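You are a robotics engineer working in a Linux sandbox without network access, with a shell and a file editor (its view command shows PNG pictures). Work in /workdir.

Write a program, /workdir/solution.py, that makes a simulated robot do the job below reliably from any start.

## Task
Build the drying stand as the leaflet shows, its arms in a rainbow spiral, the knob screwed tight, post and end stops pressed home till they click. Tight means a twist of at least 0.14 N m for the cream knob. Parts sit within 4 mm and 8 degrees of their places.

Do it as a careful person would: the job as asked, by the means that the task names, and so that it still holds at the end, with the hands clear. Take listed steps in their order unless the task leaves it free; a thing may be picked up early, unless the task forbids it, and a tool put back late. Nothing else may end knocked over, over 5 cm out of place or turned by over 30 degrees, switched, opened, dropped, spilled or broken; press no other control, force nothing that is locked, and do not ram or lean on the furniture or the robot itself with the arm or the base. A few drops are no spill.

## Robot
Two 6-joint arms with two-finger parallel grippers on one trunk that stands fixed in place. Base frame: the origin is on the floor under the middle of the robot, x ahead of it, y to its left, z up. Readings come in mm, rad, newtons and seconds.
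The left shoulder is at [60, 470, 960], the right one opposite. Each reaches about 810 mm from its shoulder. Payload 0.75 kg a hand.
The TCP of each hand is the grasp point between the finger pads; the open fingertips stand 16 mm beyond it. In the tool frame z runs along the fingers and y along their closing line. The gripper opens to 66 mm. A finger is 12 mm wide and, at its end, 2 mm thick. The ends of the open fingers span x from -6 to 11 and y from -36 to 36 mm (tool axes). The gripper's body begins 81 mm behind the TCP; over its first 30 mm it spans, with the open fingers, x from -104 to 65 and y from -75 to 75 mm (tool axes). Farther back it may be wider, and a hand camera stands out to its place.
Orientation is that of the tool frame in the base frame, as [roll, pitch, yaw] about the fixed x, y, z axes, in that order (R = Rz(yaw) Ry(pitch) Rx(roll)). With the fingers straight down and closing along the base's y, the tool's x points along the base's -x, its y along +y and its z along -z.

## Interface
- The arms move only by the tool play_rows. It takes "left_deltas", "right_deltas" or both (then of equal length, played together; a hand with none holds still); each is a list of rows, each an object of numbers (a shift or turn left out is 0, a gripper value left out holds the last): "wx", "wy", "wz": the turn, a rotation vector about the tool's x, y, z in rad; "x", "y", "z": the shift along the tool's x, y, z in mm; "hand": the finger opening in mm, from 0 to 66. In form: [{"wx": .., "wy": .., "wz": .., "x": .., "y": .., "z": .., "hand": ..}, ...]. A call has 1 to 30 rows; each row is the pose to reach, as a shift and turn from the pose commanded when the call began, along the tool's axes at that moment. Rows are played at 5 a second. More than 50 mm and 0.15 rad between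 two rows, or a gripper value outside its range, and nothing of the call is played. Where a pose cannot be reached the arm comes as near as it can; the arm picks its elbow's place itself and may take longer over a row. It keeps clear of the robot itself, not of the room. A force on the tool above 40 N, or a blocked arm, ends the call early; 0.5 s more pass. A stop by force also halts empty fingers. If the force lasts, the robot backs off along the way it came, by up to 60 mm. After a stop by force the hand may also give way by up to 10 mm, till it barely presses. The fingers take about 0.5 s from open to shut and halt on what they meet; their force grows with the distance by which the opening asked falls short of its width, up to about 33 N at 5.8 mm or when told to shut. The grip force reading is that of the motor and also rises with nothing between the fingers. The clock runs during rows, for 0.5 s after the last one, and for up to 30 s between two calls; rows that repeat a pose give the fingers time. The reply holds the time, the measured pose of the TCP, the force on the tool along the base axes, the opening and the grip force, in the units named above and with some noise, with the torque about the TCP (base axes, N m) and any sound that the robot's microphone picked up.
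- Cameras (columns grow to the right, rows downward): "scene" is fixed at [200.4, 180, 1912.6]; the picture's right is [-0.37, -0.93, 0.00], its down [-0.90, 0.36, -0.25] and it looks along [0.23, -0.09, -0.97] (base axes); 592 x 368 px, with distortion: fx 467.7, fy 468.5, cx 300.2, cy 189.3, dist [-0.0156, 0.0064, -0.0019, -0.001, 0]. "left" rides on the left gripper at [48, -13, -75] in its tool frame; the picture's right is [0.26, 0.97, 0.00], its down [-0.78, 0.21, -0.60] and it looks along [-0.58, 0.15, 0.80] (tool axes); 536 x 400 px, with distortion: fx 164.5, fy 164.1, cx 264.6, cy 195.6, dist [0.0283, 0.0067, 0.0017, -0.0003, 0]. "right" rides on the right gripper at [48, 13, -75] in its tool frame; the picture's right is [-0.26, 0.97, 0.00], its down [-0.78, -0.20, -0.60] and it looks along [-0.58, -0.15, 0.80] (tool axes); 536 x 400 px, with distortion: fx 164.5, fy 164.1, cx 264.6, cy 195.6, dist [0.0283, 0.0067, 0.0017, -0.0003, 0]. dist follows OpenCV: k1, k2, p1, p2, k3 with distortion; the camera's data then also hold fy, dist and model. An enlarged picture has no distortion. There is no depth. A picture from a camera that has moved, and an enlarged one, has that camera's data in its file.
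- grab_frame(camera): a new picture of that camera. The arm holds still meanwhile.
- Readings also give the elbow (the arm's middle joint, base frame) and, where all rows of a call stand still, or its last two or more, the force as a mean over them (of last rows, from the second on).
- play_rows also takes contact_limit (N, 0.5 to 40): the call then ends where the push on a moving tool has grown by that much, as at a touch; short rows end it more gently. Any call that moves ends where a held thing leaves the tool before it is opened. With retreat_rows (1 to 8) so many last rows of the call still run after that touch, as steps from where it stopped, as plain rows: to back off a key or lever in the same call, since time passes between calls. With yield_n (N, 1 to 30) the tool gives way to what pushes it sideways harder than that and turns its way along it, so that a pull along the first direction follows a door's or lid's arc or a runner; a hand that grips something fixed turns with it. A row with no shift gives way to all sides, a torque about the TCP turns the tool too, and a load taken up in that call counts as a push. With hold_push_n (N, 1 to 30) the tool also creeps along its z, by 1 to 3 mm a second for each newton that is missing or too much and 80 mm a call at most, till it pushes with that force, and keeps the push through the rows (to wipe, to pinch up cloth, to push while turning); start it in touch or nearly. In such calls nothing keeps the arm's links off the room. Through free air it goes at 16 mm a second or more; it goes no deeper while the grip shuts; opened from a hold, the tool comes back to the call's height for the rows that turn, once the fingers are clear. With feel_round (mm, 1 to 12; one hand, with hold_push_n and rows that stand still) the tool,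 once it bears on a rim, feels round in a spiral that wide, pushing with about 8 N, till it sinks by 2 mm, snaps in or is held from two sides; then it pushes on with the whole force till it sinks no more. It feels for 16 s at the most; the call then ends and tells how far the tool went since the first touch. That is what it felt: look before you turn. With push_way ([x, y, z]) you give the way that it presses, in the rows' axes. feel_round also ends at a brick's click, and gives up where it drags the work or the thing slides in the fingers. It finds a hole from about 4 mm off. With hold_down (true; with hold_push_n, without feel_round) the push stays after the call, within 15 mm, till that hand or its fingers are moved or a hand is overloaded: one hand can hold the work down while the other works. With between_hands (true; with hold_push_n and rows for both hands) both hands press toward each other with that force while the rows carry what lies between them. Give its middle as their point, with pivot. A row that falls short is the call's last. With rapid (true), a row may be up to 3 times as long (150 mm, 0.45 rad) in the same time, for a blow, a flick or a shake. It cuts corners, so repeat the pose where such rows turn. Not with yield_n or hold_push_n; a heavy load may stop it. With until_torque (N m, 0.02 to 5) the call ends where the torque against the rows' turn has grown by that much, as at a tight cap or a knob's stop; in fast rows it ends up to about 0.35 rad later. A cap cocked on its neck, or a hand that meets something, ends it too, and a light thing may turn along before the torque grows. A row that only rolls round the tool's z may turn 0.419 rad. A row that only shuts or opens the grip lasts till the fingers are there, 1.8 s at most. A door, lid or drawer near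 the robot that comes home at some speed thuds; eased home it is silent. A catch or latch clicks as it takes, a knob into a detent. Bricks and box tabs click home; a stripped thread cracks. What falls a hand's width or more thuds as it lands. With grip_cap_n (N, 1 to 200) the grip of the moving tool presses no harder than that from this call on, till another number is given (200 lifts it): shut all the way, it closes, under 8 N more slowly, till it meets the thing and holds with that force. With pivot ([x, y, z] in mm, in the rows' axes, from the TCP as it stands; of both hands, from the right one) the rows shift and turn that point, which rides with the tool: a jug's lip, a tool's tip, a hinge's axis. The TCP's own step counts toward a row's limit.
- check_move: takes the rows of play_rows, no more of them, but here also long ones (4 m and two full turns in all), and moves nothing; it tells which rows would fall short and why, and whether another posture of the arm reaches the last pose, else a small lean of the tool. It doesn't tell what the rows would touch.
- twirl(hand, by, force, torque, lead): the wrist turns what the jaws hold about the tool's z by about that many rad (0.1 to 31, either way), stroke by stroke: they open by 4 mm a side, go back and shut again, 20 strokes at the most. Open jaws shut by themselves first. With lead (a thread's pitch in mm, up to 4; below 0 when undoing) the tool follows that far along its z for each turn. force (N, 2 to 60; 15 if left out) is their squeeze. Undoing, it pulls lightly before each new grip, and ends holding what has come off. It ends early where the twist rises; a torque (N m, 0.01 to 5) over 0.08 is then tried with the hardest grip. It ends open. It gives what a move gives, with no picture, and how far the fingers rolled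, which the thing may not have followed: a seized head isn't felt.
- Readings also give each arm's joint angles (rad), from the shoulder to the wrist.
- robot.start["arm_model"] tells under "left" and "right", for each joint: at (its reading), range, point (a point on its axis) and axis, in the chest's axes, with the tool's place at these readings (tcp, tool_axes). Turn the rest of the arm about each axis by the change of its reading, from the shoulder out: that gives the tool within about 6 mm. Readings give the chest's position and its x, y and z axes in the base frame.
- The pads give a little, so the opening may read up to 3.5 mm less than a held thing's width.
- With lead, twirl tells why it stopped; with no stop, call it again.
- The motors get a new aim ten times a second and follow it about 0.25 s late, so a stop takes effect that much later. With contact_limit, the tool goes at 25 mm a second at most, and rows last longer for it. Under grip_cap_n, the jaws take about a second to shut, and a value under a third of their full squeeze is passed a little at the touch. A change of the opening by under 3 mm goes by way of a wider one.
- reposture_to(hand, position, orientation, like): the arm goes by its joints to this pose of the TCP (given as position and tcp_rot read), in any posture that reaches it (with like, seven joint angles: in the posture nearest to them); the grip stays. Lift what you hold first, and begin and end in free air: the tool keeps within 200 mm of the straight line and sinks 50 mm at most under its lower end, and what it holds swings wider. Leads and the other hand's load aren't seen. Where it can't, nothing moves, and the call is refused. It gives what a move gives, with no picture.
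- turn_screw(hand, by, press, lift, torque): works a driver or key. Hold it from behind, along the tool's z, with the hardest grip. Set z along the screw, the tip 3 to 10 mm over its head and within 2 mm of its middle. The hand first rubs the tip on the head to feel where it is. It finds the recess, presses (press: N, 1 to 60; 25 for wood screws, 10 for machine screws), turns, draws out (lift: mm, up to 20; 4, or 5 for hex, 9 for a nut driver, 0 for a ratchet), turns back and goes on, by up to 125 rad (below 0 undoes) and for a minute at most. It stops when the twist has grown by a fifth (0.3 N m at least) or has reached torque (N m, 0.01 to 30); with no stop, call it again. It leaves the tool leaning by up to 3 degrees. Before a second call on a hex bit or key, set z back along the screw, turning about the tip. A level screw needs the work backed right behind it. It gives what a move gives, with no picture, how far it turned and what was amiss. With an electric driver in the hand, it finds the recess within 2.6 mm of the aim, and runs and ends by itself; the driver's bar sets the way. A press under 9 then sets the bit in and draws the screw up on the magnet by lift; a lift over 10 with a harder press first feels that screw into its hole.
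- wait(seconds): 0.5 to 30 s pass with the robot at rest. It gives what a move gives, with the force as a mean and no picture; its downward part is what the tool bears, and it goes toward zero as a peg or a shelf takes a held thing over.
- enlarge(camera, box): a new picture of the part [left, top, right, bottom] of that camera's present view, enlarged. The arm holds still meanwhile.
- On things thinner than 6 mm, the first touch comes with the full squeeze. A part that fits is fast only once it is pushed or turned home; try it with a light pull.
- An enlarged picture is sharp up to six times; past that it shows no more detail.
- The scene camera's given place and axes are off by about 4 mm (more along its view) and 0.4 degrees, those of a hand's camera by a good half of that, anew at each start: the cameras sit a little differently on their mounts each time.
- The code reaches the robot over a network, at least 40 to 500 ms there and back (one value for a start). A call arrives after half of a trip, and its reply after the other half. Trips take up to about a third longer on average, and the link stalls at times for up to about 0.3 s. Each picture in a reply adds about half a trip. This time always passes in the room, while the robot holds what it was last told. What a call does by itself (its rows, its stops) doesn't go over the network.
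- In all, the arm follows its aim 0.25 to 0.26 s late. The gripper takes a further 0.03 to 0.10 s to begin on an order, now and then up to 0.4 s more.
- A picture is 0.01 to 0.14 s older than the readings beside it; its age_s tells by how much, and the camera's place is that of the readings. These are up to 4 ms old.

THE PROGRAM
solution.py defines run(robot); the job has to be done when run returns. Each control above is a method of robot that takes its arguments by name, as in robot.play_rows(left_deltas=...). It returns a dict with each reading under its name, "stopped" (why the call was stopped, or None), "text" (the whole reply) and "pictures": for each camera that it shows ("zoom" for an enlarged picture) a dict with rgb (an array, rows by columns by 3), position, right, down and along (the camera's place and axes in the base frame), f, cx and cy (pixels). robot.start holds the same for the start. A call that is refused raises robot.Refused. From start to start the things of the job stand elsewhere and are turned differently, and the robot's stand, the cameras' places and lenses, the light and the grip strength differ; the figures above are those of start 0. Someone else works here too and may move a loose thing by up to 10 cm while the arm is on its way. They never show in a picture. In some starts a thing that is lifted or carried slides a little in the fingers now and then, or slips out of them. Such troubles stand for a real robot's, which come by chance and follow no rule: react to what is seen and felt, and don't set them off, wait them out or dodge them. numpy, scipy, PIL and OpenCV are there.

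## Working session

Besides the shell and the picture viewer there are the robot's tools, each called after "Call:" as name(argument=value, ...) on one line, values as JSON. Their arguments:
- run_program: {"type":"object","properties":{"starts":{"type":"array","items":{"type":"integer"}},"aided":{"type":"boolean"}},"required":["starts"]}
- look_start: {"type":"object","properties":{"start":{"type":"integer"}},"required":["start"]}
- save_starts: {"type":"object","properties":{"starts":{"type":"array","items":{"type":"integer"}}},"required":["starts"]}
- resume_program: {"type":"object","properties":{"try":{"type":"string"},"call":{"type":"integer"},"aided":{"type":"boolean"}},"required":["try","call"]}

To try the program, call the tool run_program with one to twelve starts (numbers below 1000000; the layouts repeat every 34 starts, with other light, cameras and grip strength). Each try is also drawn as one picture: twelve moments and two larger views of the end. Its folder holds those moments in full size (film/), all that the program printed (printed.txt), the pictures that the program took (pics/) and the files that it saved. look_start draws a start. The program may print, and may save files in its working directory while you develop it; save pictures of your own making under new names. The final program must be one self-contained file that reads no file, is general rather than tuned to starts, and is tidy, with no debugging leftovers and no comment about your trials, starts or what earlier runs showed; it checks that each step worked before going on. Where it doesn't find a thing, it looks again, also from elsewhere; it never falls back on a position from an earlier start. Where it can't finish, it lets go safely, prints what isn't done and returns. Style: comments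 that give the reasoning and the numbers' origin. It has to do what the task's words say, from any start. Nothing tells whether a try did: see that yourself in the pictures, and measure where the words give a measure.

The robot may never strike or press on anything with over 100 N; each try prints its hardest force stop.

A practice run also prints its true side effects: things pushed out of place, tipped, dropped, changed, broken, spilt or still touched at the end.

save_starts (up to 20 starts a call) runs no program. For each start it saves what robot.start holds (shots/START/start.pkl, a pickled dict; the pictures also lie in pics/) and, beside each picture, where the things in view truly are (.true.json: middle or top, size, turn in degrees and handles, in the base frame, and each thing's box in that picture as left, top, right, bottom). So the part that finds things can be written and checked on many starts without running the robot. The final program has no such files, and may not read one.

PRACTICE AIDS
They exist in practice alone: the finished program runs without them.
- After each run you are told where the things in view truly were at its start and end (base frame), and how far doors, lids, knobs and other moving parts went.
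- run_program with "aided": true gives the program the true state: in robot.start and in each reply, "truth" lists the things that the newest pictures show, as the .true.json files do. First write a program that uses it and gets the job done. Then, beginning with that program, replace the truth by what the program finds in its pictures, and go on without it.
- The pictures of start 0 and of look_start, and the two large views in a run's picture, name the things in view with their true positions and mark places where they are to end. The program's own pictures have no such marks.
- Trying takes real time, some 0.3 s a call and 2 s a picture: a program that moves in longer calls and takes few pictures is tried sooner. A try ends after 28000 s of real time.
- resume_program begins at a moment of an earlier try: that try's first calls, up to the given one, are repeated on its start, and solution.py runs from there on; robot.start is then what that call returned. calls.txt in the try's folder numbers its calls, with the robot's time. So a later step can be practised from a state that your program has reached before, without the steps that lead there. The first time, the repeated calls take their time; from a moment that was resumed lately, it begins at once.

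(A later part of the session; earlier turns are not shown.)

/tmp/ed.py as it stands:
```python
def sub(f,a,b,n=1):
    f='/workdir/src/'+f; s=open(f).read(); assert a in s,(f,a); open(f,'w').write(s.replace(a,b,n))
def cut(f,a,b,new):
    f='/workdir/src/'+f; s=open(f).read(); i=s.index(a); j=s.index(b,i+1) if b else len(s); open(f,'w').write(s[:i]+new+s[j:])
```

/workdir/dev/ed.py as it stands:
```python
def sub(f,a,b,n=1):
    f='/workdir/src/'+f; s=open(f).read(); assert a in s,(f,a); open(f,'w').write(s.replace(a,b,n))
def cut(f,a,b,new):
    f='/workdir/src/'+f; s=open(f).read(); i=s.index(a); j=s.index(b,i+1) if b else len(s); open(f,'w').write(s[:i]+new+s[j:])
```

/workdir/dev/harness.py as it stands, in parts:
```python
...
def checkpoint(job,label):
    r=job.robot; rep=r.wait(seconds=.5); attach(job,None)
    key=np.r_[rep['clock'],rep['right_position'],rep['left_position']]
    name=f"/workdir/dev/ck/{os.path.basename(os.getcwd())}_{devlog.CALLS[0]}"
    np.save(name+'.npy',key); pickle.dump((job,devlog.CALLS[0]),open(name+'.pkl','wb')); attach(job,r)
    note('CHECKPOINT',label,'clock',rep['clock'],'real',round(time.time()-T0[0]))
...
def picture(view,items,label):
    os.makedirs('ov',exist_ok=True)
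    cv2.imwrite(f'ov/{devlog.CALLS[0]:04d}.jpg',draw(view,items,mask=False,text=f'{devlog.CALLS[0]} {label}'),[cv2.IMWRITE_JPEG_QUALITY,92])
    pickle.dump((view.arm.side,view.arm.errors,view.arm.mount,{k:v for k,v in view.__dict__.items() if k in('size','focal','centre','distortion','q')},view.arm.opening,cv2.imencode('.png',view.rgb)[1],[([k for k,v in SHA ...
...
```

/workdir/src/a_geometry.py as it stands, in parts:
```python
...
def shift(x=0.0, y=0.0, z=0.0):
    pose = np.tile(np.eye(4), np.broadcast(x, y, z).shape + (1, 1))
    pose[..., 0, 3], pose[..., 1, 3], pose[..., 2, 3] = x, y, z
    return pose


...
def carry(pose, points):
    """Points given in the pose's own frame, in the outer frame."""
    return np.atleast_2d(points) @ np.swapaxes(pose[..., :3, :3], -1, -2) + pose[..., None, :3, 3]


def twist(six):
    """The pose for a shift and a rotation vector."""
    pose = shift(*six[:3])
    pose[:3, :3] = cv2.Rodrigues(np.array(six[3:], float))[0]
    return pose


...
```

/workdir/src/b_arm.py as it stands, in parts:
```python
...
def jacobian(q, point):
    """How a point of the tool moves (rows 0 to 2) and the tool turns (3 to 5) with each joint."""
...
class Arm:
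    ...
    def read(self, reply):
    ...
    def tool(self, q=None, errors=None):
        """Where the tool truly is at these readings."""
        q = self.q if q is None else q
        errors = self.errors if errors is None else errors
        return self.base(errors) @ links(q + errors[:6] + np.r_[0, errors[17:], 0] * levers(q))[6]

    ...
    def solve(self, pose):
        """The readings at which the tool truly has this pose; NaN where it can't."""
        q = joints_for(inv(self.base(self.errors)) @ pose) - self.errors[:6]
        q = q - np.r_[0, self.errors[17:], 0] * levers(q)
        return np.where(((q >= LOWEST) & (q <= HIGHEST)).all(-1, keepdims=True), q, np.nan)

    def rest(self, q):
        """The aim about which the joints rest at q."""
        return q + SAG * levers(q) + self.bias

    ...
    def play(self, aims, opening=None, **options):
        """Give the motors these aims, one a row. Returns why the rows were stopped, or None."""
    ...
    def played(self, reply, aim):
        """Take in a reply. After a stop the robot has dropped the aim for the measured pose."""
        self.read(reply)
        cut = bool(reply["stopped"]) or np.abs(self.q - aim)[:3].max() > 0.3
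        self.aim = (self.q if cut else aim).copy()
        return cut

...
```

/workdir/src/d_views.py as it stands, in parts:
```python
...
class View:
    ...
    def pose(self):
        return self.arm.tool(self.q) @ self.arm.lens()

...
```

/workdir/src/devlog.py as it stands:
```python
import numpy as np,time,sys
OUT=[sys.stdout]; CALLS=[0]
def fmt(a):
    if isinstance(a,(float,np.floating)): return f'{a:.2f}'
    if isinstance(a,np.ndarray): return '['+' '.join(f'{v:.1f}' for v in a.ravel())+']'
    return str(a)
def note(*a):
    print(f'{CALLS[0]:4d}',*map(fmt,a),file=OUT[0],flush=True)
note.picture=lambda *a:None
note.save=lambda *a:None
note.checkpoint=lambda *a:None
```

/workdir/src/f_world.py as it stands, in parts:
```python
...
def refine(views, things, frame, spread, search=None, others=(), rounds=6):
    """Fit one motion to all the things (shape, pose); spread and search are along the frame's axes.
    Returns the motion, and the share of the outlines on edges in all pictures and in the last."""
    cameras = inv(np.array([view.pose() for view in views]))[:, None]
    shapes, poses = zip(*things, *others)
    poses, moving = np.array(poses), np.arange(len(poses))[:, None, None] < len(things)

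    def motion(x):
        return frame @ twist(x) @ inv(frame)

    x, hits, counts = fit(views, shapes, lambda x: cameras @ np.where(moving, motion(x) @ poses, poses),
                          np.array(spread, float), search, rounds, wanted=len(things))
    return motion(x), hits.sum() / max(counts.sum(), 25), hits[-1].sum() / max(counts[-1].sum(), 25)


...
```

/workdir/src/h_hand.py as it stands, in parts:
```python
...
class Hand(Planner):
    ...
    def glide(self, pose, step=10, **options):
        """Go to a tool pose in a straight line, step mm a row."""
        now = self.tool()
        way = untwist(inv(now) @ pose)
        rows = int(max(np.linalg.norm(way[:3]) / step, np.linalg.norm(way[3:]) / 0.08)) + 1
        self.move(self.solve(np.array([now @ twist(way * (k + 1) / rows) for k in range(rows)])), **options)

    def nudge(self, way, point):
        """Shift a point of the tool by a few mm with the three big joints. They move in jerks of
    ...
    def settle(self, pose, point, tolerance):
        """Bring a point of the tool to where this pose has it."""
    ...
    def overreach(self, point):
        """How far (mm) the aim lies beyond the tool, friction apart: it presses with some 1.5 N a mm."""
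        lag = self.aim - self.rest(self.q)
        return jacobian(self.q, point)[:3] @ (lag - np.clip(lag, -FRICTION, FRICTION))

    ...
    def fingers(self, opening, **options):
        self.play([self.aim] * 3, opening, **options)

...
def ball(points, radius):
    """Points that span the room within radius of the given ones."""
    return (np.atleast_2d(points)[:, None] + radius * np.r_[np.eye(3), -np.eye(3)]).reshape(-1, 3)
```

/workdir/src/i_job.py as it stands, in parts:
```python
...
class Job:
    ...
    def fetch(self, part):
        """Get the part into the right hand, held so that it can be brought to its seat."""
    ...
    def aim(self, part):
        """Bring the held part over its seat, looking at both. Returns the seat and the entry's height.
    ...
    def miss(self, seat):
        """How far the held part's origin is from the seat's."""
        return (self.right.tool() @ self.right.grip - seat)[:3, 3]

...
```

```bash
cd /workdir/dev; grep -v -E "settle|  move|base|lookout" ../runs/036_start0/log.txt | cut -c1-170
```

```text
 172 RESUMED /workdir/dev/ck/025_start0_172.npy 0.70
 173 CHECKPOINT post held clock 244.50 real 1
 176   hold post 0.83 [-0.1 -0.1 0.4 0.4 0.2 0.5] 15.10
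 179   hold post 0.85 [0.1 0.1 -0.1 0.0 -0.2 -0.0] 15.10
 181    enter [-0.5 -0.7 3.6] [0.8 0.6 0.0] [-3.5 2.4 0.1]
 182    enter [1.6 -0.8 2.8] [-0.7 1.0 -1.2] [-4.8 2.7 1.2]
 183    enter [1.6 -0.7 2.4] [-0.9 1.1 0.4] [1.5 -0.2 0.4]
 184    enter [-1.2 0.4 1.2] [-0.2 0.8 0.8] [2.0 -1.4 -0.9]
 185    enter [-1.1 0.4 1.3] [0.3 0.6 0.8] [-4.7 2.0 -0.4]
 186    enter [1.5 -0.4 2.2] [-0.4 0.8 0.7] [-3.5 0.9 0.0]
 187    enter [1.1 -0.2 2.4] [-1.1 1.3 -0.0] [4.8 -2.4 -3.1]
 188    enter [-1.3 1.0 1.4] [0.1 0.4 0.4] [4.7 -3.0 -3.2]
 189    enter [1.4 -0.3 2.7] [0.2 0.4 0.4] [-4.6 2.2 -0.7]
 190    enter [1.2 -0.2 2.8] [-0.1 0.3 0.3] [-0.4 0.3 -0.6]
 191    enter [-0.7 0.5 1.4] [-0.2 0.2 0.6] [1.9 -1.4 -1.7]
 192    enter [1.4 -0.2 2.8] [0.2 0.4 0.3] [-5.8 2.6 -0.1]
 193    enter [1.4 -0.2 2.8] [-0.5 0.3 -0.0] [0.3 -0.6 -0.6]
 194    enter [0.9 0.2 2.4] [-1.1 0.2 -0.4] [1.1 -0.8 -1.0]
 195    enter [0.5 0.6 2.1] [-1.3 -0.4 -0.2] [1.8 0.2 -0.1]
 196    enter [1.0 -0.2 0.4] [-0.2 -1.0 0.3] [-5.3 3.6 0.8]
 197    enter [0.8 0.2 0.3] [-0.3 0.1 0.2] [3.2 -2.1 -2.4]
 198    enter [0.8 0.2 0.3] [-0.8 -0.1 0.1] [4.1 -1.8 -3.9]
 199    enter [0.4 0.2 0.2] [-1.1 -0.4 0.3] [5.5 -2.3 -2.9]
 200    enter [0.4 0.3 -0.5] [-0.5 -0.9 -0.0] [-4.1 3.1 -0.1]
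 201    enter [0.0 0.4 -1.9] [-0.7 -1.2 -0.7] [-4.5 2.7 0.8]
 202    enter [0.6 -0.3 -3.3] [-1.0 -0.3 -1.2] [-3.3 2.4 1.6]
 203    enter [0.8 -0.8 -4.7] [-0.5 0.2 -1.2] [-3.8 2.3 1.2]
 204    lower [1.0 -0.7 8.7] [-1.5 0.8 -2.3] [2.1 -1.2 0.8]
 205 REPLY play_rows None ['heard: snap']
 205    lower [1.7 -1.6 0.0] [-0.6 0.3 -3.7] [-6.4 2.3 4.9]
 205    press [1.7 -1.6 0.0] [-0.6 0.3 -3.7] [-6.4 2.3 4.9] 1
 209   look_at post 0.83 0.83 [0.3 -0.6 0.1] [0.2 -0.0 -0.2]
 209   seated [-0.2 -0.3 0.1 -0.1 -0.2 -0.2]
 210 CHECKPOINT post in clock 288.10 real 37
 212   look_at post 0.69 0.69 [-1.0 0.8 0.6] [-0.3 0.0 0.9]
 214   look_at post 0.68 0.70 [-0.0 0.2 -0.4] [0.1 0.2 0.2]
 216 open q6 0.2798 lag6 1.3 M [0.0 -5.5 3.0] F [-0.9 -0.4 1.4] open 36.00 0.10 tool [467.9 -510.0 924.5]
 217 CHECKPOINT round post clock 300.40 real 45
 219 shut q6 0.2807 lag6 0.4 M [7.0 -3.0 3.0] F [-0.7 -0.3 2.4] open 15.10 33.10 tool [467.7 -509.4 924.3]
 221   turn q6 0.2807 lag6 6.4 M [10.0 -6.5 2.0] F [-0.9 -0.3 2.7] open 15.10 32.80 tool [467.7 -509.4 924.2]
 223   turn q6 0.2817 lag6 11.4 M [-15.0 -6.5 12.0] F [0.7 -0.9 2.5] open 15.10 32.90 tool [467.7 -509.4 924.2]
 225   turn q6 0.2945 lag6 4.6 M [10.0 -13.5 19.0] F [-0.1 -0.3 1.7] open 15.10 32.90 tool [467.6 -509.3 924.3]
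 227   turn q6 0.2945 lag6 10.6 M [12.5 -14.0 16.5] F [-0.0 -0.4 1.7] open 15.10 32.80 tool [467.6 -509.3 924.3]
 229   turn q6 0.3011 lag6 10.0 M [-2.0 3.5 24.5] F [3.1 -1.5 3.7] open 15.10 33.40 tool [467.6 -509.3 924.3]
 231   turn q6 0.3010 lag6 16.1 M [-4.0 5.5 22.5] F [3.1 -1.4 3.4] open 15.10 33.40 tool [467.5 -509.3 924.3]
 233   turn q6 0.3092 lag6 13.9 M [-2.5 4.5 25.0] F [3.2 -1.6 3.8] open 15.10 33.00 tool [467.5 -509.2 924.3]
 235   turn q6 0.3244 lag6 4.6 M [13.0 -15.5 15.0] F [-0.1 -0.7 -0.1] open 15.10 33.20 tool [467.3 -509.1 924.3]
 237   turn q6 0.3263 lag6 8.8 M [0.0 12.0 15.5] F [3.5 -1.5 4.3] open 15.10 32.90 tool [467.5 -509.2 924.2]
 239   turn q6 0.3342 lag6 6.9 M [-3.5 -7.0 22.0] F [4.2 -1.8 3.3] open 15.10 32.80 tool [467.4 -509.1 924.3]
 241   turn q6 0.3341 lag6 12.9 M [-3.5 4.0 19.0] F [2.9 -1.2 3.6] open 15.10 32.70 tool [467.3 -509.1 924.3]
 243   turn q6 0.3431 lag6 10.0 M [-5.5 -12.0 21.0] F [0.1 -1.1 1.3] open 15.10 33.00 tool [467.3 -509.1 924.3]
 245   turn q6 0.3430 lag6 16.0 M [-2.5 -3.0 19.0] F [3.2 -1.5 2.1] open 15.10 32.50 tool [467.2 -509.1 924.3]
 247   turn q6 0.3606 lag6 4.5 M [11.0 -13.0 14.5] F [1.7 -0.9 0.3] open 15.10 33.10 tool [467.3 -508.9 924.4]
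 249   turn q6 0.3606 lag6 10.5 M [-12.5 -6.5 12.0] F [1.3 -0.4 0.5] open 15.10 33.10 tool [467.3 -508.9 924.4]
 251   turn q6 0.3678 lag6 9.3 M [-5.5 -1.0 20.5] F [3.7 -1.2 2.0] open 15.10 33.90 tool [467.3 -508.9 924.4]
 253   turn q6 0.3662 lag6 16.9 M [-5.0 2.0 19.0] F [3.8 -1.2 2.0] open 15.10 33.00 tool [467.3 -508.9 924.4]
 255   turn q6 0.3823 lag6 6.7 M [8.5 -15.5 9.0] F [-0.6 -0.4 -0.3] open 15.10 33.20 tool [467.2 -508.8 924.4]
 257   turn q6 0.3864 lag6 8.6 M [-1.0 14.0 11.5] F [3.2 -1.3 6.1] open 15.10 32.70 tool [467.5 -508.9 924.3]
 259   turn q6 0.3916 lag6 9.5 M [-6.0 -2.5 14.5] F [2.8 -1.1 4.0] open 15.10 33.40 tool [467.3 -508.8 924.3]
 261   turn q6 0.3926 lag6 14.5 M [-11.5 2.0 11.5] F [2.3 -0.8 3.5] open 15.10 33.40 tool [467.3 -508.8 924.4]
 263   turn q6 0.3982 lag6 14.9 M [-6.0 -11.5 18.0] F [0.8 -0.6 1.4] open 15.10 32.60 tool [467.2 -508.8 924.4]
 265   turn q6 0.4167 lag6 2.4 M [4.0 -13.5 -4.0] F [0.1 0.0 1.2] open 14.80 33.10 tool [467.1 -508.7 924.4]
 267   turn q6 0.4187 lag6 6.4 M [4.0 -12.0 -7.5] F [0.2 -0.4 1.3] open 14.80 33.10 tool [467.1 -508.7 924.4]
 269   turn q6 0.4304 lag6 0.7 M [4.5 -16.5 -4.0] F [-0.3 -0.1 1.4] open 14.80 33.30 tool [467.1 -508.6 924.4]
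 271 back q6 0.4225 lag6 -6.5 M [-9.0 9.0 -27.5] F [3.2 -0.4 6.2] open 14.80 32.80 tool [467.3 -508.6 924.3]
 272 lift q6 0.4205 lag6 -4.4 M [1.0 7.0 -16.0] F [6.6 -1.4 -1.6] open 14.80 33.30 tool [467.0 -508.5 924.5]
 273 lift q6 0.4205 lag6 -4.4 M [1.0 -12.0 -17.0] F [3.4 -0.6 -5.7] open 14.80 33.20 tool [467.0 -508.5 924.5]
 274 REPLY play_rows None ['heard: pop']
 274 lift q6 0.4205 lag6 -4.4 M [5.0 -7.0 -17.0] F [7.7 -1.1 -7.1] open 14.80 33.20 tool [466.9 -508.5 924.5]
 275 REPLY play_rows None ['heard: snap']
 275 lift q6 0.4200 lag6 -3.9 M [-2.0 12.0 -19.0] F [6.3 -0.8 -5.9] open 14.00 33.00 tool [466.0 -507.9 924.4]
 276 lift q6 0.4202 lag6 -4.1 M [-5.0 -10.0 -21.0] F [4.6 -1.3 -8.9] open 14.00 32.80 tool [465.9 -507.8 924.5]
 277 lift q6 0.4189 lag6 -2.8 M [12.0 15.0 -18.0] F [8.4 -0.9 -9.9] open 14.00 33.30 tool [465.7 -507.8 924.5]
 278 REPLY play_rows None ['heard: pop']
 278 lift q6 0.4189 lag6 -2.9 M [5.0 -2.0 -16.0] F [9.1 0.1 -11.1] open 14.00 32.70 tool [465.7 -507.8 924.6]
 279 REPLY play_rows None ['heard: snap']
 279 push q6 0.4215 lag6 -5.4 M [16.0 -22.0 -18.0] F [-5.4 1.2 -2.5] open 14.00 32.60 tool [466.0 -507.8 924.5]
 281 END real 101 clock 362.10
```

```bash
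cd /workdir/dev; cat > /tmp/e.py <<'E'
from ed import *
sub('f_world.py','''    poses, moving = np.array(poses), np.arange(len(poses))[:, None, None] < len(things)

    def motion(x):
        return frame @ twist(x) @ inv(frame)
''','''    poses, moving = np.array(poses), np.arange(len(poses))[:, None, None] < len(things)
    back = np.linalg.inv(frame)  # in full, or rounding errors would grow from fit to fit

    def motion(x):
        return frame @ twist(x) @ back
''')
E
python3 /tmp/e.py; cat > kn.py <<'E'
from harness import *
def roll(R,angle,step=.4,hold=1,**o):
    n=int(np.ceil(abs(angle)/step)); rows=[{'wz':angle*(k+1)/n} for k in range(n)]+[{'wz':angle}]*hold
    rep=R.robot.play_rows(right_deltas=rows,**o); return R.played(rep,R.aim+[0,0,0,0,0,angle])
def st(R,l,n=0):
    M=[R.moment]
    for k in range(n): R.read(R.robot.wait(seconds=.5)); M.append(R.moment)
    note(l,'q6 %.4f'%R.q[5],'lag6 %.1f'%((R.aim-R.q)[5]*1000),'M',np.mean(M,0)*100,'F',R.force,'open',R.opening,R.robot.last['right_gripper_force'],'tool',R.tool()[:3,3])
def look(job):
    R=job.right; part=job.parts['knob']; seat=job.temp[0]
    v=R.picture(ball(carry(seat,[0,0,10]),28))
    m,a,b=refine([v],[(part.shape,part.pose)],shift(*part.middle),[2,2,2,.003,.003,.01],[1,1,1,.001,.001,0]); part.pose=shift(*(m@part.pose)[:3,3])
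    note('fit',a,(part.pose-seat)[:3,3]); note.picture(v,[(part.shape,part.pose)],'knob')
def back(job):
    R=job.right; part=job.parts['knob']
    R.fingers(48); R.load=None; roll(R,-2.7-R.q[5]); look(job)
    goal=shift(*(carry(part.pose,[0,0,15])[0]-carry(R.tool(),[0,0,5])[0]))@R.tool()
    R.settle(goal,np.array([0,0,5.]),.6)
E
cat > script.py <<'E'
from kn import *
def script(job):
    P=job.parts; R=job.right; part=P['knob']
    job.fetch(part); seat,entry=job.aim(part); job.temp=seat,entry
    R.glide(seat@shift(z=entry+3.5)@inv(R.grip),5)
    R.settle(seat@shift(z=entry+2)@inv(R.grip),R.grip[:3,3],.6)
    for k in range(6):
        m=job.miss(seat@shift(z=entry)); note('down',m,R.overreach(TIP),R.force)
        if R.overreach(TIP)[2]<-2: break
        R.nudge(-np.r_[m[:2],2.5],R.grip[:3,3])
    roll(R,2.7-R.q[5],.3); st(R,'first'); part.pose=seat@shift(z=6.5)
    for k in range(12):
        back(job); h=(part.pose-seat)[2,3]
        if k==6: note.checkpoint(job,'bare 6')
        R.play([R.aim]*6,0,grip_cap_n=10); st(R,'shut')
        if h>1: cut=roll(R,5.4,until_torque=.1); st(R,'turn')
        else:
            for j in range(2):
                cut=roll(R,2.7,.1,until_torque=.1); st(R,'slow')
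                if cut: break
        if cut: note(R.said[-400:]); break
    note.checkpoint(job,'stopped'); look(job)
    for k in range(10):
        roll(R,.015,hold=0); st(R,'  turn',1)
    R.fingers(48); look(job)
E
```

```text
(no output)
```

Call:
resume_program(try="036_start0", call=210)

```text
start 0: the program ran to its end; ended at 493 s after 139 calls; force stops 0; side effects: none; picture: runs/037_start0/film.png
truly, at the start (base frame, mm): cream stand foot middle [545.0, 40.0, 756.0], turned -90.0 degrees; white drip dish middle [549.0, 419.0, 745.0], turned 91.0 degrees; white sleeve middle [566.0, 222.0, 766.0], turned -96.0 degrees; red stand arm middle [445.0, -230.0, 747.0], turned -90.0 degrees; orange stand arm middle [371.0, 400.0, 747.0], turned 90.0 degrees; yellow stand arm middle [510.0, -230.0, 747.0], turned -90.0 degrees; green stand arm middle [458.0, 178.0, 747.0], turned -179.0 degrees; blue stand arm middle [374.0, -164.0, 747.0], turned -86.0 degrees; purple stand arm middle [445.0, 310.0, 747.0], turned 90.0 degrees; steel collar middle [581.0, -85.0, 740.0], turned -52.0 degrees; steel post middle [380.0, 33.0, 755.0], turned 176.0 degrees; white end stop middle [585.0, -160.0, 746.0], turned -90.0 degrees; white end stop middle [585.0, -210.0, 746.0], turned -90.0 degrees; white end stop middle [585.0, -260.0, 746.0], turned -90.0 degrees; white end stop middle [645.0, -160.0, 746.0], turned -90.0 degrees; white end stop middle [645.0, -210.0, 746.0], turned -90.0 degrees
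truly, at the end (base frame, mm): cream stand foot middle [468.0, -509.0, 750.0], turned -82.0 degrees; white drip dish middle [549.0, 419.0, 745.0], turned 91.0 degrees; white sleeve middle [566.0, 222.0, 766.0], turned -96.0 degrees; red stand arm middle [413.0, -654.0, 741.0], turned 1.0 degrees; orange stand arm middle [371.0, 400.0, 747.0], turned 90.0 degrees; yellow stand arm middle [584.0, -608.0, 741.0], turned 60.0 degrees; green stand arm middle [458.0, 178.0, 747.0], turned -179.0 degrees; blue stand arm middle [374.0, -164.0, 747.0], turned -86.0 degrees; purple stand arm middle [445.0, 310.0, 747.0], turned 90.0 degrees; steel collar middle [581.0, -85.0, 740.0], turned -52.0 degrees; steel post middle [468.0, -509.0, 854.0], turned 95.0 degrees; white end stop middle [585.0, -160.0, 746.0], turned -90.0 degrees; white end stop middle [585.0, -210.0, 746.0], turned -90.0 degrees; white end stop middle [585.0, -260.0, 746.0], turned -90.0 degrees; white end stop middle [645.0, -160.0, 746.0], turned -90.0 degrees; white end stop middle [645.0, -210.0, 746.0], turned -90.0 degrees
```

```bash
cd /workdir/dev; grep -v -E "settle|  move|base|lookout|look_at|hold |^[a-z]" ../runs/037_start0/log.txt | cut -c1-200
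```

```text
 210 RESUMED /workdir/dev/ck/036_start0_210.npy 0.20
 210 fetch knob None ('right', np.float64(0.5))
 219   closed 30.60
 228 fetch knob 0.47 None
 236   closed 30.20
 252 down [-0.2 0.2 2.4] [1.3 -0.1 0.6] [-5.2 0.3 -2.2]
 253 down [1.1 0.4 1.6] [-1.1 0.1 -1.9] [-0.9 0.8 0.6]
 254 down [-0.2 0.5 -2.3] [-2.3 0.2 -1.8] [1.7 1.1 1.4]
 255 down [-0.2 0.4 -2.4] [-2.3 -0.1 -3.9] [4.1 0.3 4.2]
 256 first q6 2.6883 lag6 7.4 M [21.0 -20.0 8.0] F [2.4 -0.4 2.7] open 29.90 32.40 tool [467.9 -509.1 976.2]
 259 fit 0.84 [-1.2 -0.5 6.5]
 262 shut q6 -2.6878 lag6 -6.5 M [3.0 -2.0 -2.0] F [0.8 0.1 -0.9] open 31.30 9.50 tool [467.5 -510.0 977.5]
 263 turn q6 2.7004 lag6 5.3 M [8.0 6.0 8.0] F [1.7 -1.6 -0.1] open 31.70 9.40 tool [467.6 -510.6 977.0]
 266 fit 0.83 [-1.4 -0.8 5.5]
 272 shut q6 -2.6992 lag6 -1.0 M [-15.0 -1.0 4.0] F [-3.1 1.0 -0.1] open 31.30 8.70 tool [467.4 -510.1 975.5]
 273 turn q6 2.6963 lag6 3.5 M [7.0 6.0 8.0] F [2.3 -0.8 0.7] open 31.30 8.60 tool [467.5 -511.2 974.9]
 276 fit 0.82 [-1.6 -0.7 4.4]
 284 shut q6 -2.6943 lag6 -2.0 M [11.0 1.0 -2.0] F [-1.9 0.8 0.2] open 31.00 8.60 tool [465.6 -509.6 973.0]
 285 turn q6 2.6952 lag6 8.5 M [3.0 -4.0 8.0] F [2.0 -0.7 0.2] open 29.50 7.40 tool [467.9 -510.7 972.4]
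 288 fit 0.81 [-1.5 -1.0 3.5]
 292 shut q6 -2.6961 lag6 -0.3 M [6.0 8.0 -5.0] F [0.8 -0.1 -1.1] open 29.90 9.10 tool [467.8 -510.6 974.0]
 293 REPLY play_rows None ['heard: pop']
 293 turn q6 2.6962 lag6 7.4 M [3.0 -3.0 6.0] F [3.0 -0.8 -0.3] open 29.90 9.40 tool [467.6 -510.5 974.1]
 296 fit 0.74 [-1.6 0.6 3.5]
 303 shut q6 -2.6978 lag6 -0.8 M [13.0 2.0 0.0] F [1.9 0.1 1.9] open 31.00 9.20 tool [466.6 -509.6 972.4]
 304 turn q6 2.6975 lag6 3.9 M [2.0 -3.0 9.0] F [-1.1 -0.1 0.2] open 31.00 9.00 tool [465.0 -508.9 971.4]
 307 fit 0.77 [-1.5 -0.5 2.2]
 311 shut q6 -2.6946 lag6 -2.8 M [-2.0 5.0 2.0] F [-3.2 0.7 -0.3] open 31.30 8.90 tool [467.2 -511.3 972.9]
 312 turn q6 2.7024 lag6 0.2 M [18.0 4.0 9.0] F [-1.2 1.0 0.0] open 31.30 9.00 tool [468.7 -511.3 971.9]
 315 fit 0.77 [-2.3 -0.1 1.2]
 323 CHECKPOINT bare 6 clock 465.60 real 219
 324 shut q6 -2.7002 lag6 -0.5 M [1.0 -9.0 0.0] F [1.2 -0.2 -0.8] open 31.30 8.90 tool [463.9 -509.8 969.4]
 325 REPLY play_rows stopped in row 10 (right hand): the torque grew by the amount asked; the commanded pose is now the measured one []
 325 turn q6 0.7821 lag6 0.0 M [0.0 14.0 -5.0] F [2.4 0.1 -0.4] open 29.50 8.00 tool [464.3 -507.5 970.1]
 325 t_gripper_force: 8.0
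 326 CHECKPOINT stopped clock 473.20 real 230
 327 fit 0.78 [-0.9 -2.4 0.7]
 329   turn q6 0.7843 lag6 12.9 M [-2.5 9.0 6.5] F [1.2 -0.2 -0.1] open 29.50 9.20 tool [464.2 -507.4 970.0]
 331   turn q6 0.7981 lag6 14.0 M [1.0 8.5 7.5] F [1.6 -0.0 0.4] open 29.50 9.10 tool [463.9 -507.7 970.0]
 333   turn q6 0.8167 lag6 10.4 M [14.0 -5.0 6.0] F [-1.1 0.5 -0.0] open 29.50 9.70 tool [463.7 -507.8 970.1]
 335   turn q6 0.8234 lag6 18.7 M [0.0 6.5 5.5] F [-0.8 0.2 -0.0] open 29.50 9.60 tool [464.1 -507.9 970.1]
 337   turn q6 0.8399 lag6 17.2 M [-1.5 -10.5 8.5] F [-4.8 0.8 0.0] open 29.50 9.20 tool [463.4 -507.2 970.2]
 339   turn q6 0.8611 lag6 11.0 M [15.0 -5.5 5.0] F [-1.7 0.5 -0.0] open 29.50 9.30 tool [463.7 -507.5 970.4]
 341   turn q6 0.8719 lag6 15.2 M [-3.0 10.0 5.0] F [1.4 -0.4 -0.0] open 29.50 9.20 tool [464.1 -507.5 970.4]
 343   turn q6 0.8914 lag6 10.7 M [9.0 -11.5 11.0] F [-3.2 0.5 0.3] open 29.50 9.70 tool [463.8 -507.4 970.4]
 345   turn q6 0.8997 lag6 17.4 M [-6.0 10.0 10.5] F [2.2 -0.2 0.9] open 29.50 9.50 tool [464.6 -507.4 970.2]
 347   turn q6 0.9170 lag6 15.1 M [5.5 -12.0 8.5] F [-0.0 0.2 0.1] open 29.20 9.10 tool [464.3 -507.3 970.2]
 349 fit 0.75 [-1.4 -2.4 0.3]
 349 END real 260 clock 493.30
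```

```bash
cd /workdir/dev; cat > script.py <<'E'
from kn import *
def script(job):
    P=job.parts; R=job.right
    roll(R,30*DEG,.15); st(R,'open',1)
    R.play([R.aim]*4,0); st(R,'shut',1)
    for k in range(2): R.nudge([0,0,-2.],TIP); st(R,'push')
    for k in range(22):
        roll(R,.008,hold=0); pop='pop' in R.said; st(R,'  turn',1)
        if pop or R.moment[2]>.65: break
    R.fingers(30); R.play([R.rest(R.q)]*2); st(R,'open',1); R.play([R.aim]*4,0); st(R,'shut',1)
    for k in range(6):
        R.nudge([0,0,-2.],TIP); st(R,'push')
        if 'snap' in R.said or not pop: break
    z=R.tool()[2,3]
    for k in range(14):
        R.play([R.aim+np.r_[np.linalg.solve(jacobian(R.q,TIP)[:3,:3],[0,0,1.5]),0,0,0]]*2); st(R,'lift',0)
        if R.tool()[2,3]>z+3: break
    for k in range(16):
        R.play([R.aim+np.r_[np.linalg.solve(jacobian(R.q,TIP)[:3,:3],[0,0,-2]),0,0,0]]*2); st(R,'push',0)
        if R.overreach(TIP)[2]<-11 or 'snap' in R.said: break
    R.play([R.rest(R.q)]*2); R.fingers(48)
E
```

```text
(no output)
```

Call:
resume_program(try="036_start0", call=217)

```text
start 0: the program ran to its end; ended at 371 s after 70 calls; force stops 0; side effects: none; picture: runs/038_start0/film.png
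truly, at the start (base frame, mm): cream stand foot middle [545.0, 40.0, 756.0], turned -90.0 degrees; white drip dish middle [549.0, 419.0, 745.0], turned 91.0 degrees; white sleeve middle [566.0, 222.0, 766.0], turned -96.0 degrees; red stand arm middle [445.0, -230.0, 747.0], turned -90.0 degrees; orange stand arm middle [371.0, 400.0, 747.0], turned 90.0 degrees; yellow stand arm middle [510.0, -230.0, 747.0], turned -90.0 degrees; green stand arm middle [458.0, 178.0, 747.0], turned -179.0 degrees; blue stand arm middle [374.0, -164.0, 747.0], turned -86.0 degrees; purple stand arm middle [445.0, 310.0, 747.0], turned 90.0 degrees; steel collar middle [581.0, -85.0, 740.0], turned -52.0 degrees; steel post middle [380.0, 33.0, 755.0], turned 176.0 degrees; white end stop middle [585.0, -160.0, 746.0], turned -90.0 degrees; white end stop middle [585.0, -210.0, 746.0], turned -90.0 degrees; white end stop middle [585.0, -260.0, 746.0], turned -90.0 degrees; white end stop middle [645.0, -160.0, 746.0], turned -90.0 degrees; white end stop middle [645.0, -210.0, 746.0], turned -90.0 degrees
truly, at the end (base frame, mm): cream stand foot middle [469.0, -508.0, 750.0], turned -81.0 degrees; white drip dish middle [549.0, 419.0, 745.0], turned 91.0 degrees; white sleeve middle [566.0, 222.0, 766.0], turned -96.0 degrees; red stand arm middle [413.0, -654.0, 741.0], turned 1.0 degrees; orange stand arm middle [371.0, 400.0, 747.0], turned 90.0 degrees; yellow stand arm middle [584.0, -608.0, 741.0], turned 60.0 degrees; green stand arm middle [458.0, 178.0, 747.0], turned -179.0 degrees; blue stand arm middle [374.0, -164.0, 747.0], turned -86.0 degrees; purple stand arm middle [445.0, 310.0, 747.0], turned 90.0 degrees; steel collar middle [581.0, -85.0, 740.0],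 turned -52.0 degrees; steel post middle [469.0, -508.0, 853.0], turned 99.0 degrees; white end stop middle [585.0, -160.0, 746.0], turned -90.0 degrees; white end stop middle [585.0, -210.0, 746.0], turned -90.0 degrees; white end stop middle [585.0, -260.0, 746.0], turned -90.0 degrees; white end stop middle [645.0, -160.0, 746.0], turned -90.0 degrees; white end stop middle [645.0, -210.0, 746.0], turned -90.0 degrees
```

```bash
cd /workdir/dev; cut -c1-150 ../runs/038_start0/log.txt
```

```text
 217 RESUMED /workdir/dev/ck/036_start0_217.npy 0.20
 219 open q6 0.8003 lag6 4.4 M [4.0 3.0 4.0] F [0.9 -0.3 0.8] open 36.00 0.00 tool [466.5 -509.7 923.3]
 221 shut q6 0.7988 lag6 5.9 M [7.0 13.5 -0.5] F [4.1 -0.3 2.6] open 13.30 33.10 tool [467.7 -508.6 923.1]
 222 push q6 0.7988 lag6 5.9 M [6.0 1.0 2.0] F [0.2 -0.2 3.3] open 13.30 33.10 tool [467.7 -508.6 923.1]
 223 push q6 0.7989 lag6 5.8 M [3.0 -24.0 -4.0] F [-2.5 0.0 3.8] open 13.30 33.20 tool [467.8 -508.6 923.1]
 225   turn q6 0.8021 lag6 10.6 M [1.5 -22.5 13.5] F [-2.3 0.3 3.7] open 13.30 33.50 tool [467.8 -508.6 923.1]
 227   turn q6 0.8097 lag6 11.0 M [2.5 -18.0 19.5] F [-2.9 -0.2 3.7] open 13.30 33.20 tool [467.8 -508.5 923.1]
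 229   turn q6 0.8222 lag6 6.5 M [8.5 4.5 21.5] F [0.1 -0.6 6.2] open 13.30 32.90 tool [467.9 -508.6 923.0]
 231   turn q6 0.8307 lag6 6.0 M [3.5 -18.5 24.5] F [-2.6 -0.3 2.4] open 13.30 32.40 tool [467.7 -508.5 923.1]
 233   turn q6 0.8301 lag6 14.6 M [3.0 -20.0 20.0] F [-2.2 -0.3 2.4] open 13.30 33.20 tool [467.8 -508.5 923.1]
 235   turn q6 0.8418 lag6 10.9 M [13.5 -1.5 27.5] F [0.3 -0.4 4.7] open 13.30 32.70 tool [467.8 -508.5 923.0]
 237   turn q6 0.8487 lag6 11.9 M [10.0 3.5 29.0] F [2.5 -0.9 6.4] open 13.30 33.30 tool [467.9 -508.5 923.0]
 239   turn q6 0.8591 lag6 9.6 M [11.0 -5.0 31.5] F [0.0 -0.6 4.7] open 13.30 33.10 tool [468.0 -508.5 923.0]
 241   turn q6 0.8601 lag6 16.6 M [-7.0 11.0 31.5] F [1.1 -1.0 6.6] open 13.30 33.20 tool [468.0 -508.5 922.9]
 243   turn q6 0.8765 lag6 8.2 M [10.5 -0.5 34.5] F [0.3 -0.5 5.5] open 13.30 33.00 tool [468.0 -508.5 922.9]
 245   turn q6 0.8768 lag6 15.9 M [-9.5 -24.5 26.0] F [-2.3 -0.3 2.5] open 13.30 33.30 tool [467.8 -508.4 923.0]
 246 REPLY play_rows None ['heard: pop']
 247 REPLY wait None ['heard: snap']
 247   turn q6 0.8995 lag6 1.2 M [5.5 1.5 9.5] F [1.1 -0.2 6.1] open 13.30 33.10 tool [468.0 -508.5 922.9]
 250 open q6 0.8990 lag6 4.0 M [-3.0 5.5 2.5] F [1.7 -0.6 -0.1] open 30.20 0.10 tool [466.7 -507.6 922.5]
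 252 shut q6 0.8987 lag6 4.3 M [4.0 0.5 5.0] F [2.0 -0.6 0.1] open 13.30 33.30 tool [466.9 -507.3 922.5]
 253 push q6 0.9001 lag6 2.8 M [18.0 4.0 14.0] F [0.5 -0.5 2.2] open 13.30 32.70 tool [467.1 -507.3 922.5]
 254 push q6 0.9001 lag6 2.8 M [13.0 -11.0 11.0] F [-2.9 -0.4 3.5] open 13.30 33.30 tool [467.2 -507.3 922.4]
 255 push q6 0.9002 lag6 2.8 M [12.0 10.0 10.0] F [-2.0 -0.2 5.6] open 13.30 32.70 tool [467.3 -507.3 922.4]
 256 push q6 0.8995 lag6 3.4 M [6.0 -31.0 7.0] F [-6.0 0.3 6.5] open 13.30 33.20 tool [467.4 -507.4 922.3]
 257 push q6 0.8996 lag6 3.4 M [12.0 2.0 11.0] F [-5.2 0.1 8.4] open 13.30 32.80 tool [467.5 -507.4 922.3]
 258 push q6 0.8993 lag6 3.6 M [11.0 -7.0 10.0] F [-7.2 -0.3 12.5] open 13.30 33.30 tool [467.6 -507.4 922.2]
 259 lift q6 0.9004 lag6 2.5 M [3.0 -18.0 7.0] F [-7.6 -0.4 10.6] open 13.30 33.20 tool [467.6 -507.5 922.2]
 260 lift q6 0.8991 lag6 3.9 M [0.0 -27.0 5.0] F [-6.0 1.0 6.9] open 13.30 33.60 tool [467.5 -507.5 922.2]
 261 lift q6 0.8991 lag6 3.8 M [-9.0 -9.0 2.0] F [-2.3 0.1 7.7] open 13.30 32.70 tool [467.6 -507.5 922.3]
 262 lift q6 0.8987 lag6 4.3 M [-11.0 -23.0 3.0] F [-3.3 -0.1 5.6] open 13.30 33.20 tool [467.4 -507.4 922.3]
 263 lift q6 0.9000 lag6 3.0 M [1.0 12.0 6.0] F [2.7 -1.1 6.7] open 13.30 32.90 tool [467.5 -507.4 922.3]
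 264 lift q6 0.9000 lag6 3.0 M [2.0 -8.0 8.0] F [-0.2 -1.2 4.2] open 13.30 33.20 tool [467.5 -507.4 922.3]
 265 lift q6 0.8995 lag6 3.4 M [6.0 15.0 10.0] F [2.7 -1.5 4.9] open 13.30 32.80 tool [467.4 -507.4 922.3]
 266 lift q6 0.8984 lag6 4.5 M [4.0 1.0 9.0] F [4.8 -1.4 3.5] open 13.30 32.60 tool [467.2 -507.3 922.4]
 267 lift q6 0.8984 lag6 4.5 M [3.0 1.0 11.0] F [3.2 -1.2 0.1] open 13.30 32.90 tool [467.2 -507.3 922.4]
 268 lift q6 0.8984 lag6 4.6 M [4.0 -26.0 7.0] F [2.7 -1.3 -2.5] open 13.30 33.10 tool [467.1 -507.3 922.4]
 269 lift q6 0.8986 lag6 4.4 M [8.0 0.0 8.0] F [6.7 -1.3 -3.2] open 13.30 32.70 tool [467.0 -507.2 922.5]
 270 lift q6 0.8986 lag6 4.4 M [11.0 -12.0 7.0] F [6.9 -1.0 -5.0] open 13.30 32.80 tool [466.9 -507.2 922.5]
 271 lift q6 0.8986 lag6 4.4 M [7.0 -25.0 7.0] F [6.3 -1.4 -7.0] open 13.30 33.00 tool [466.9 -507.2 922.6]
 272 lift q6 0.8995 lag6 3.5 M [-1.0 -5.0 4.0] F [5.5 -1.7 -9.2] open 13.30 33.60 tool [466.8 -507.2 922.6]
 273 push q6 0.8995 lag6 3.5 M [15.0 -9.0 4.0] F [7.3 -1.7 -6.5] open 13.30 33.50 tool [466.8 -507.2 922.6]
 274 push q6 0.8984 lag6 4.6 M [13.0 9.0 7.0] F [5.3 -1.3 -4.5] open 13.30 32.90 tool [466.7 -507.2 922.6]
 275 push q6 0.8984 lag6 4.6 M [7.0 -7.0 5.0] F [2.7 -1.5 -4.9] open 13.30 33.00 tool [466.7 -507.2 922.6]
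 276 push q6 0.8995 lag6 3.5 M [-4.0 -33.0 8.0] F [-0.7 -0.5 0.0] open 13.30 33.00 tool [466.8 -507.2 922.6]
 277 push q6 0.8995 lag6 3.5 M [6.0 7.0 9.0] F [1.1 -0.9 0.1] open 13.30 33.20 tool [466.8 -507.2 922.5]
 278 push q6 0.8995 lag6 3.4 M [-3.0 -34.0 7.0] F [-3.0 -0.5 -0.6] open 13.30 33.10 tool [466.9 -507.2 922.5]
 279 push q6 0.8996 lag6 3.4 M [0.0 -6.0 13.0] F [-3.6 -0.1 2.8] open 13.30 33.00 tool [467.1 -507.2 922.4]
 280 push q6 0.8984 lag6 4.6 M [5.0 -30.0 6.0] F [-4.8 -0.8 4.1] open 13.30 33.60 tool [467.2 -507.3 922.3]
 281 push q6 0.8984 lag6 4.5 M [10.0 -4.0 12.0] F [-5.5 -0.9 7.9] open 13.30 32.60 tool [467.3 -507.3 922.3]
 282 push q6 0.8985 lag6 4.5 M [13.0 10.0 12.0] F [-3.3 -0.3 11.1] open 13.30 32.70 tool [467.4 -507.3 922.2]
 283 push q6 0.8983 lag6 4.6 M [8.0 -10.0 14.0] F [-8.7 0.3 13.9] open 13.30 33.00 tool [467.6 -507.4 922.1]
 284 push q6 0.8996 lag6 3.3 M [-1.0 -15.0 8.0] F [-8.9 -0.6 14.3] open 13.30 32.50 tool [467.7 -507.5 922.0]
 285 push q6 0.8997 lag6 3.3 M [4.0 1.0 11.0] F [-9.1 -0.3 17.0] open 13.30 33.20 tool [467.8 -507.5 922.0]
 287 END real 82 clock 371.00
```

```bash
cd /workdir/dev; cat > script.py <<'E'
from kn import *
def script(job):
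    P=job.parts; R=job.right; part=P['knob']; part.pose=shift(*part.pose[:3,3])
    look(job); look(job)
    R.play([R.aim]*6,0,grip_cap_n=16); st(R,'shut')
    for k in range(8):
        roll(R,.008,hold=0); pop='pop' in R.said; st(R,'  turn',1)
        if pop: break
    roll(R,-.012); R.fingers(48); look(job); look(job); note.checkpoint(job,'popped')
    R.play([R.aim]*4,0,grip_cap_n=200); st(R,'shut')
    q=R.q.copy()
    for F,x,y in [(8,0,0),(14,0,0),(20,0,0),(20,4,0),(20,0,4),(20,-4,0),(20,0,-4),(26,0,0),(26,4,0),(26,-4,0),(32,0,0),(32,4,0),(32,-4,0)]:
        R.play([R.rest(q)+R.lag(q,[x,y,-F],TIP)]*2); st(R,f'push {F} {x} {y}')
        if 'snap' in R.said: break
    look(job)
    R.play([R.rest(R.q)]*2); R.fingers(48); look(job); st(R,'end',3)
E
```

```text
(no output)
```

Call:
resume_program(try="032_start0", call=680)

```text
start 0: the program ran to its end; ended at 1069 s after 33 calls; force stops 0; side effects: none; picture: runs/039_start0/film.png
truly, at the start (base frame, mm): cream stand foot middle [545.0, 40.0, 756.0], turned -90.0 degrees; white drip dish middle [549.0, 419.0, 745.0], turned 91.0 degrees; white sleeve middle [566.0, 222.0, 766.0], turned -96.0 degrees; red stand arm middle [445.0, -230.0, 747.0], turned -90.0 degrees; orange stand arm middle [371.0, 400.0, 747.0], turned 90.0 degrees; yellow stand arm middle [510.0, -230.0, 747.0], turned -90.0 degrees; green stand arm middle [458.0, 178.0, 747.0], turned -179.0 degrees; blue stand arm middle [374.0, -164.0, 747.0], turned -86.0 degrees; purple stand arm middle [445.0, 310.0, 747.0], turned 90.0 degrees; steel collar middle [581.0, -85.0, 740.0], turned -52.0 degrees; steel post middle [380.0, 33.0, 755.0], turned 176.0 degrees; white end stop middle [585.0, -160.0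, 746.0], turned -90.0 degrees; white end stop middle [585.0, -210.0, 746.0], turned -90.0 degrees; white end stop middle [585.0, -260.0, 746.0], turned -90.0 degrees; white end stop middle [645.0, -160.0, 746.0], turned -90.0 degrees; white end stop middle [645.0, -210.0, 746.0], turned -90.0 degrees
truly, at the end (base frame, mm): cream stand foot middle [467.0, -510.0, 750.0], turned -83.0 degrees; white drip dish middle [468.0, -511.0, 779.0], turned 12.0 degrees; white sleeve middle [468.0, -509.0, 803.0], turned 65.0 degrees; red stand arm middle [464.0, -455.0, 844.0], turned 94.0 degrees; orange stand arm middle [418.0, -486.0, 862.0], turned 154.0 degrees; yellow stand arm middle [422.0, -541.0, 879.0], turned -146.0 degrees; green stand arm middle [471.0, -565.0, 897.0], turned -86.0 degrees; blue stand arm middle [517.0, -536.0, 914.0], turned -27.0 degrees; purple stand arm middle [514.0, -481.0, 932.0], turned 32.0 degrees; steel collar middle [468.0, -510.0, 946.0], turned -125.0 degrees; white end stop middle [585.0, -160.0, 746.0], turned -90.0 degrees; white end stop middle [585.0, -210.0, 746.0], turned -90.0 degrees; white end stop middle [585.0, -260.0, 746.0], turned -90.0 degrees; white end stop middle [645.0, -160.0, 746.0], turned -90.0 degrees; white end stop middle [645.0, -210.0, 746.0], turned -90.0 degrees; white end stop middle [603.0, -297.0, 746.0], turned 123.0 degrees
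```

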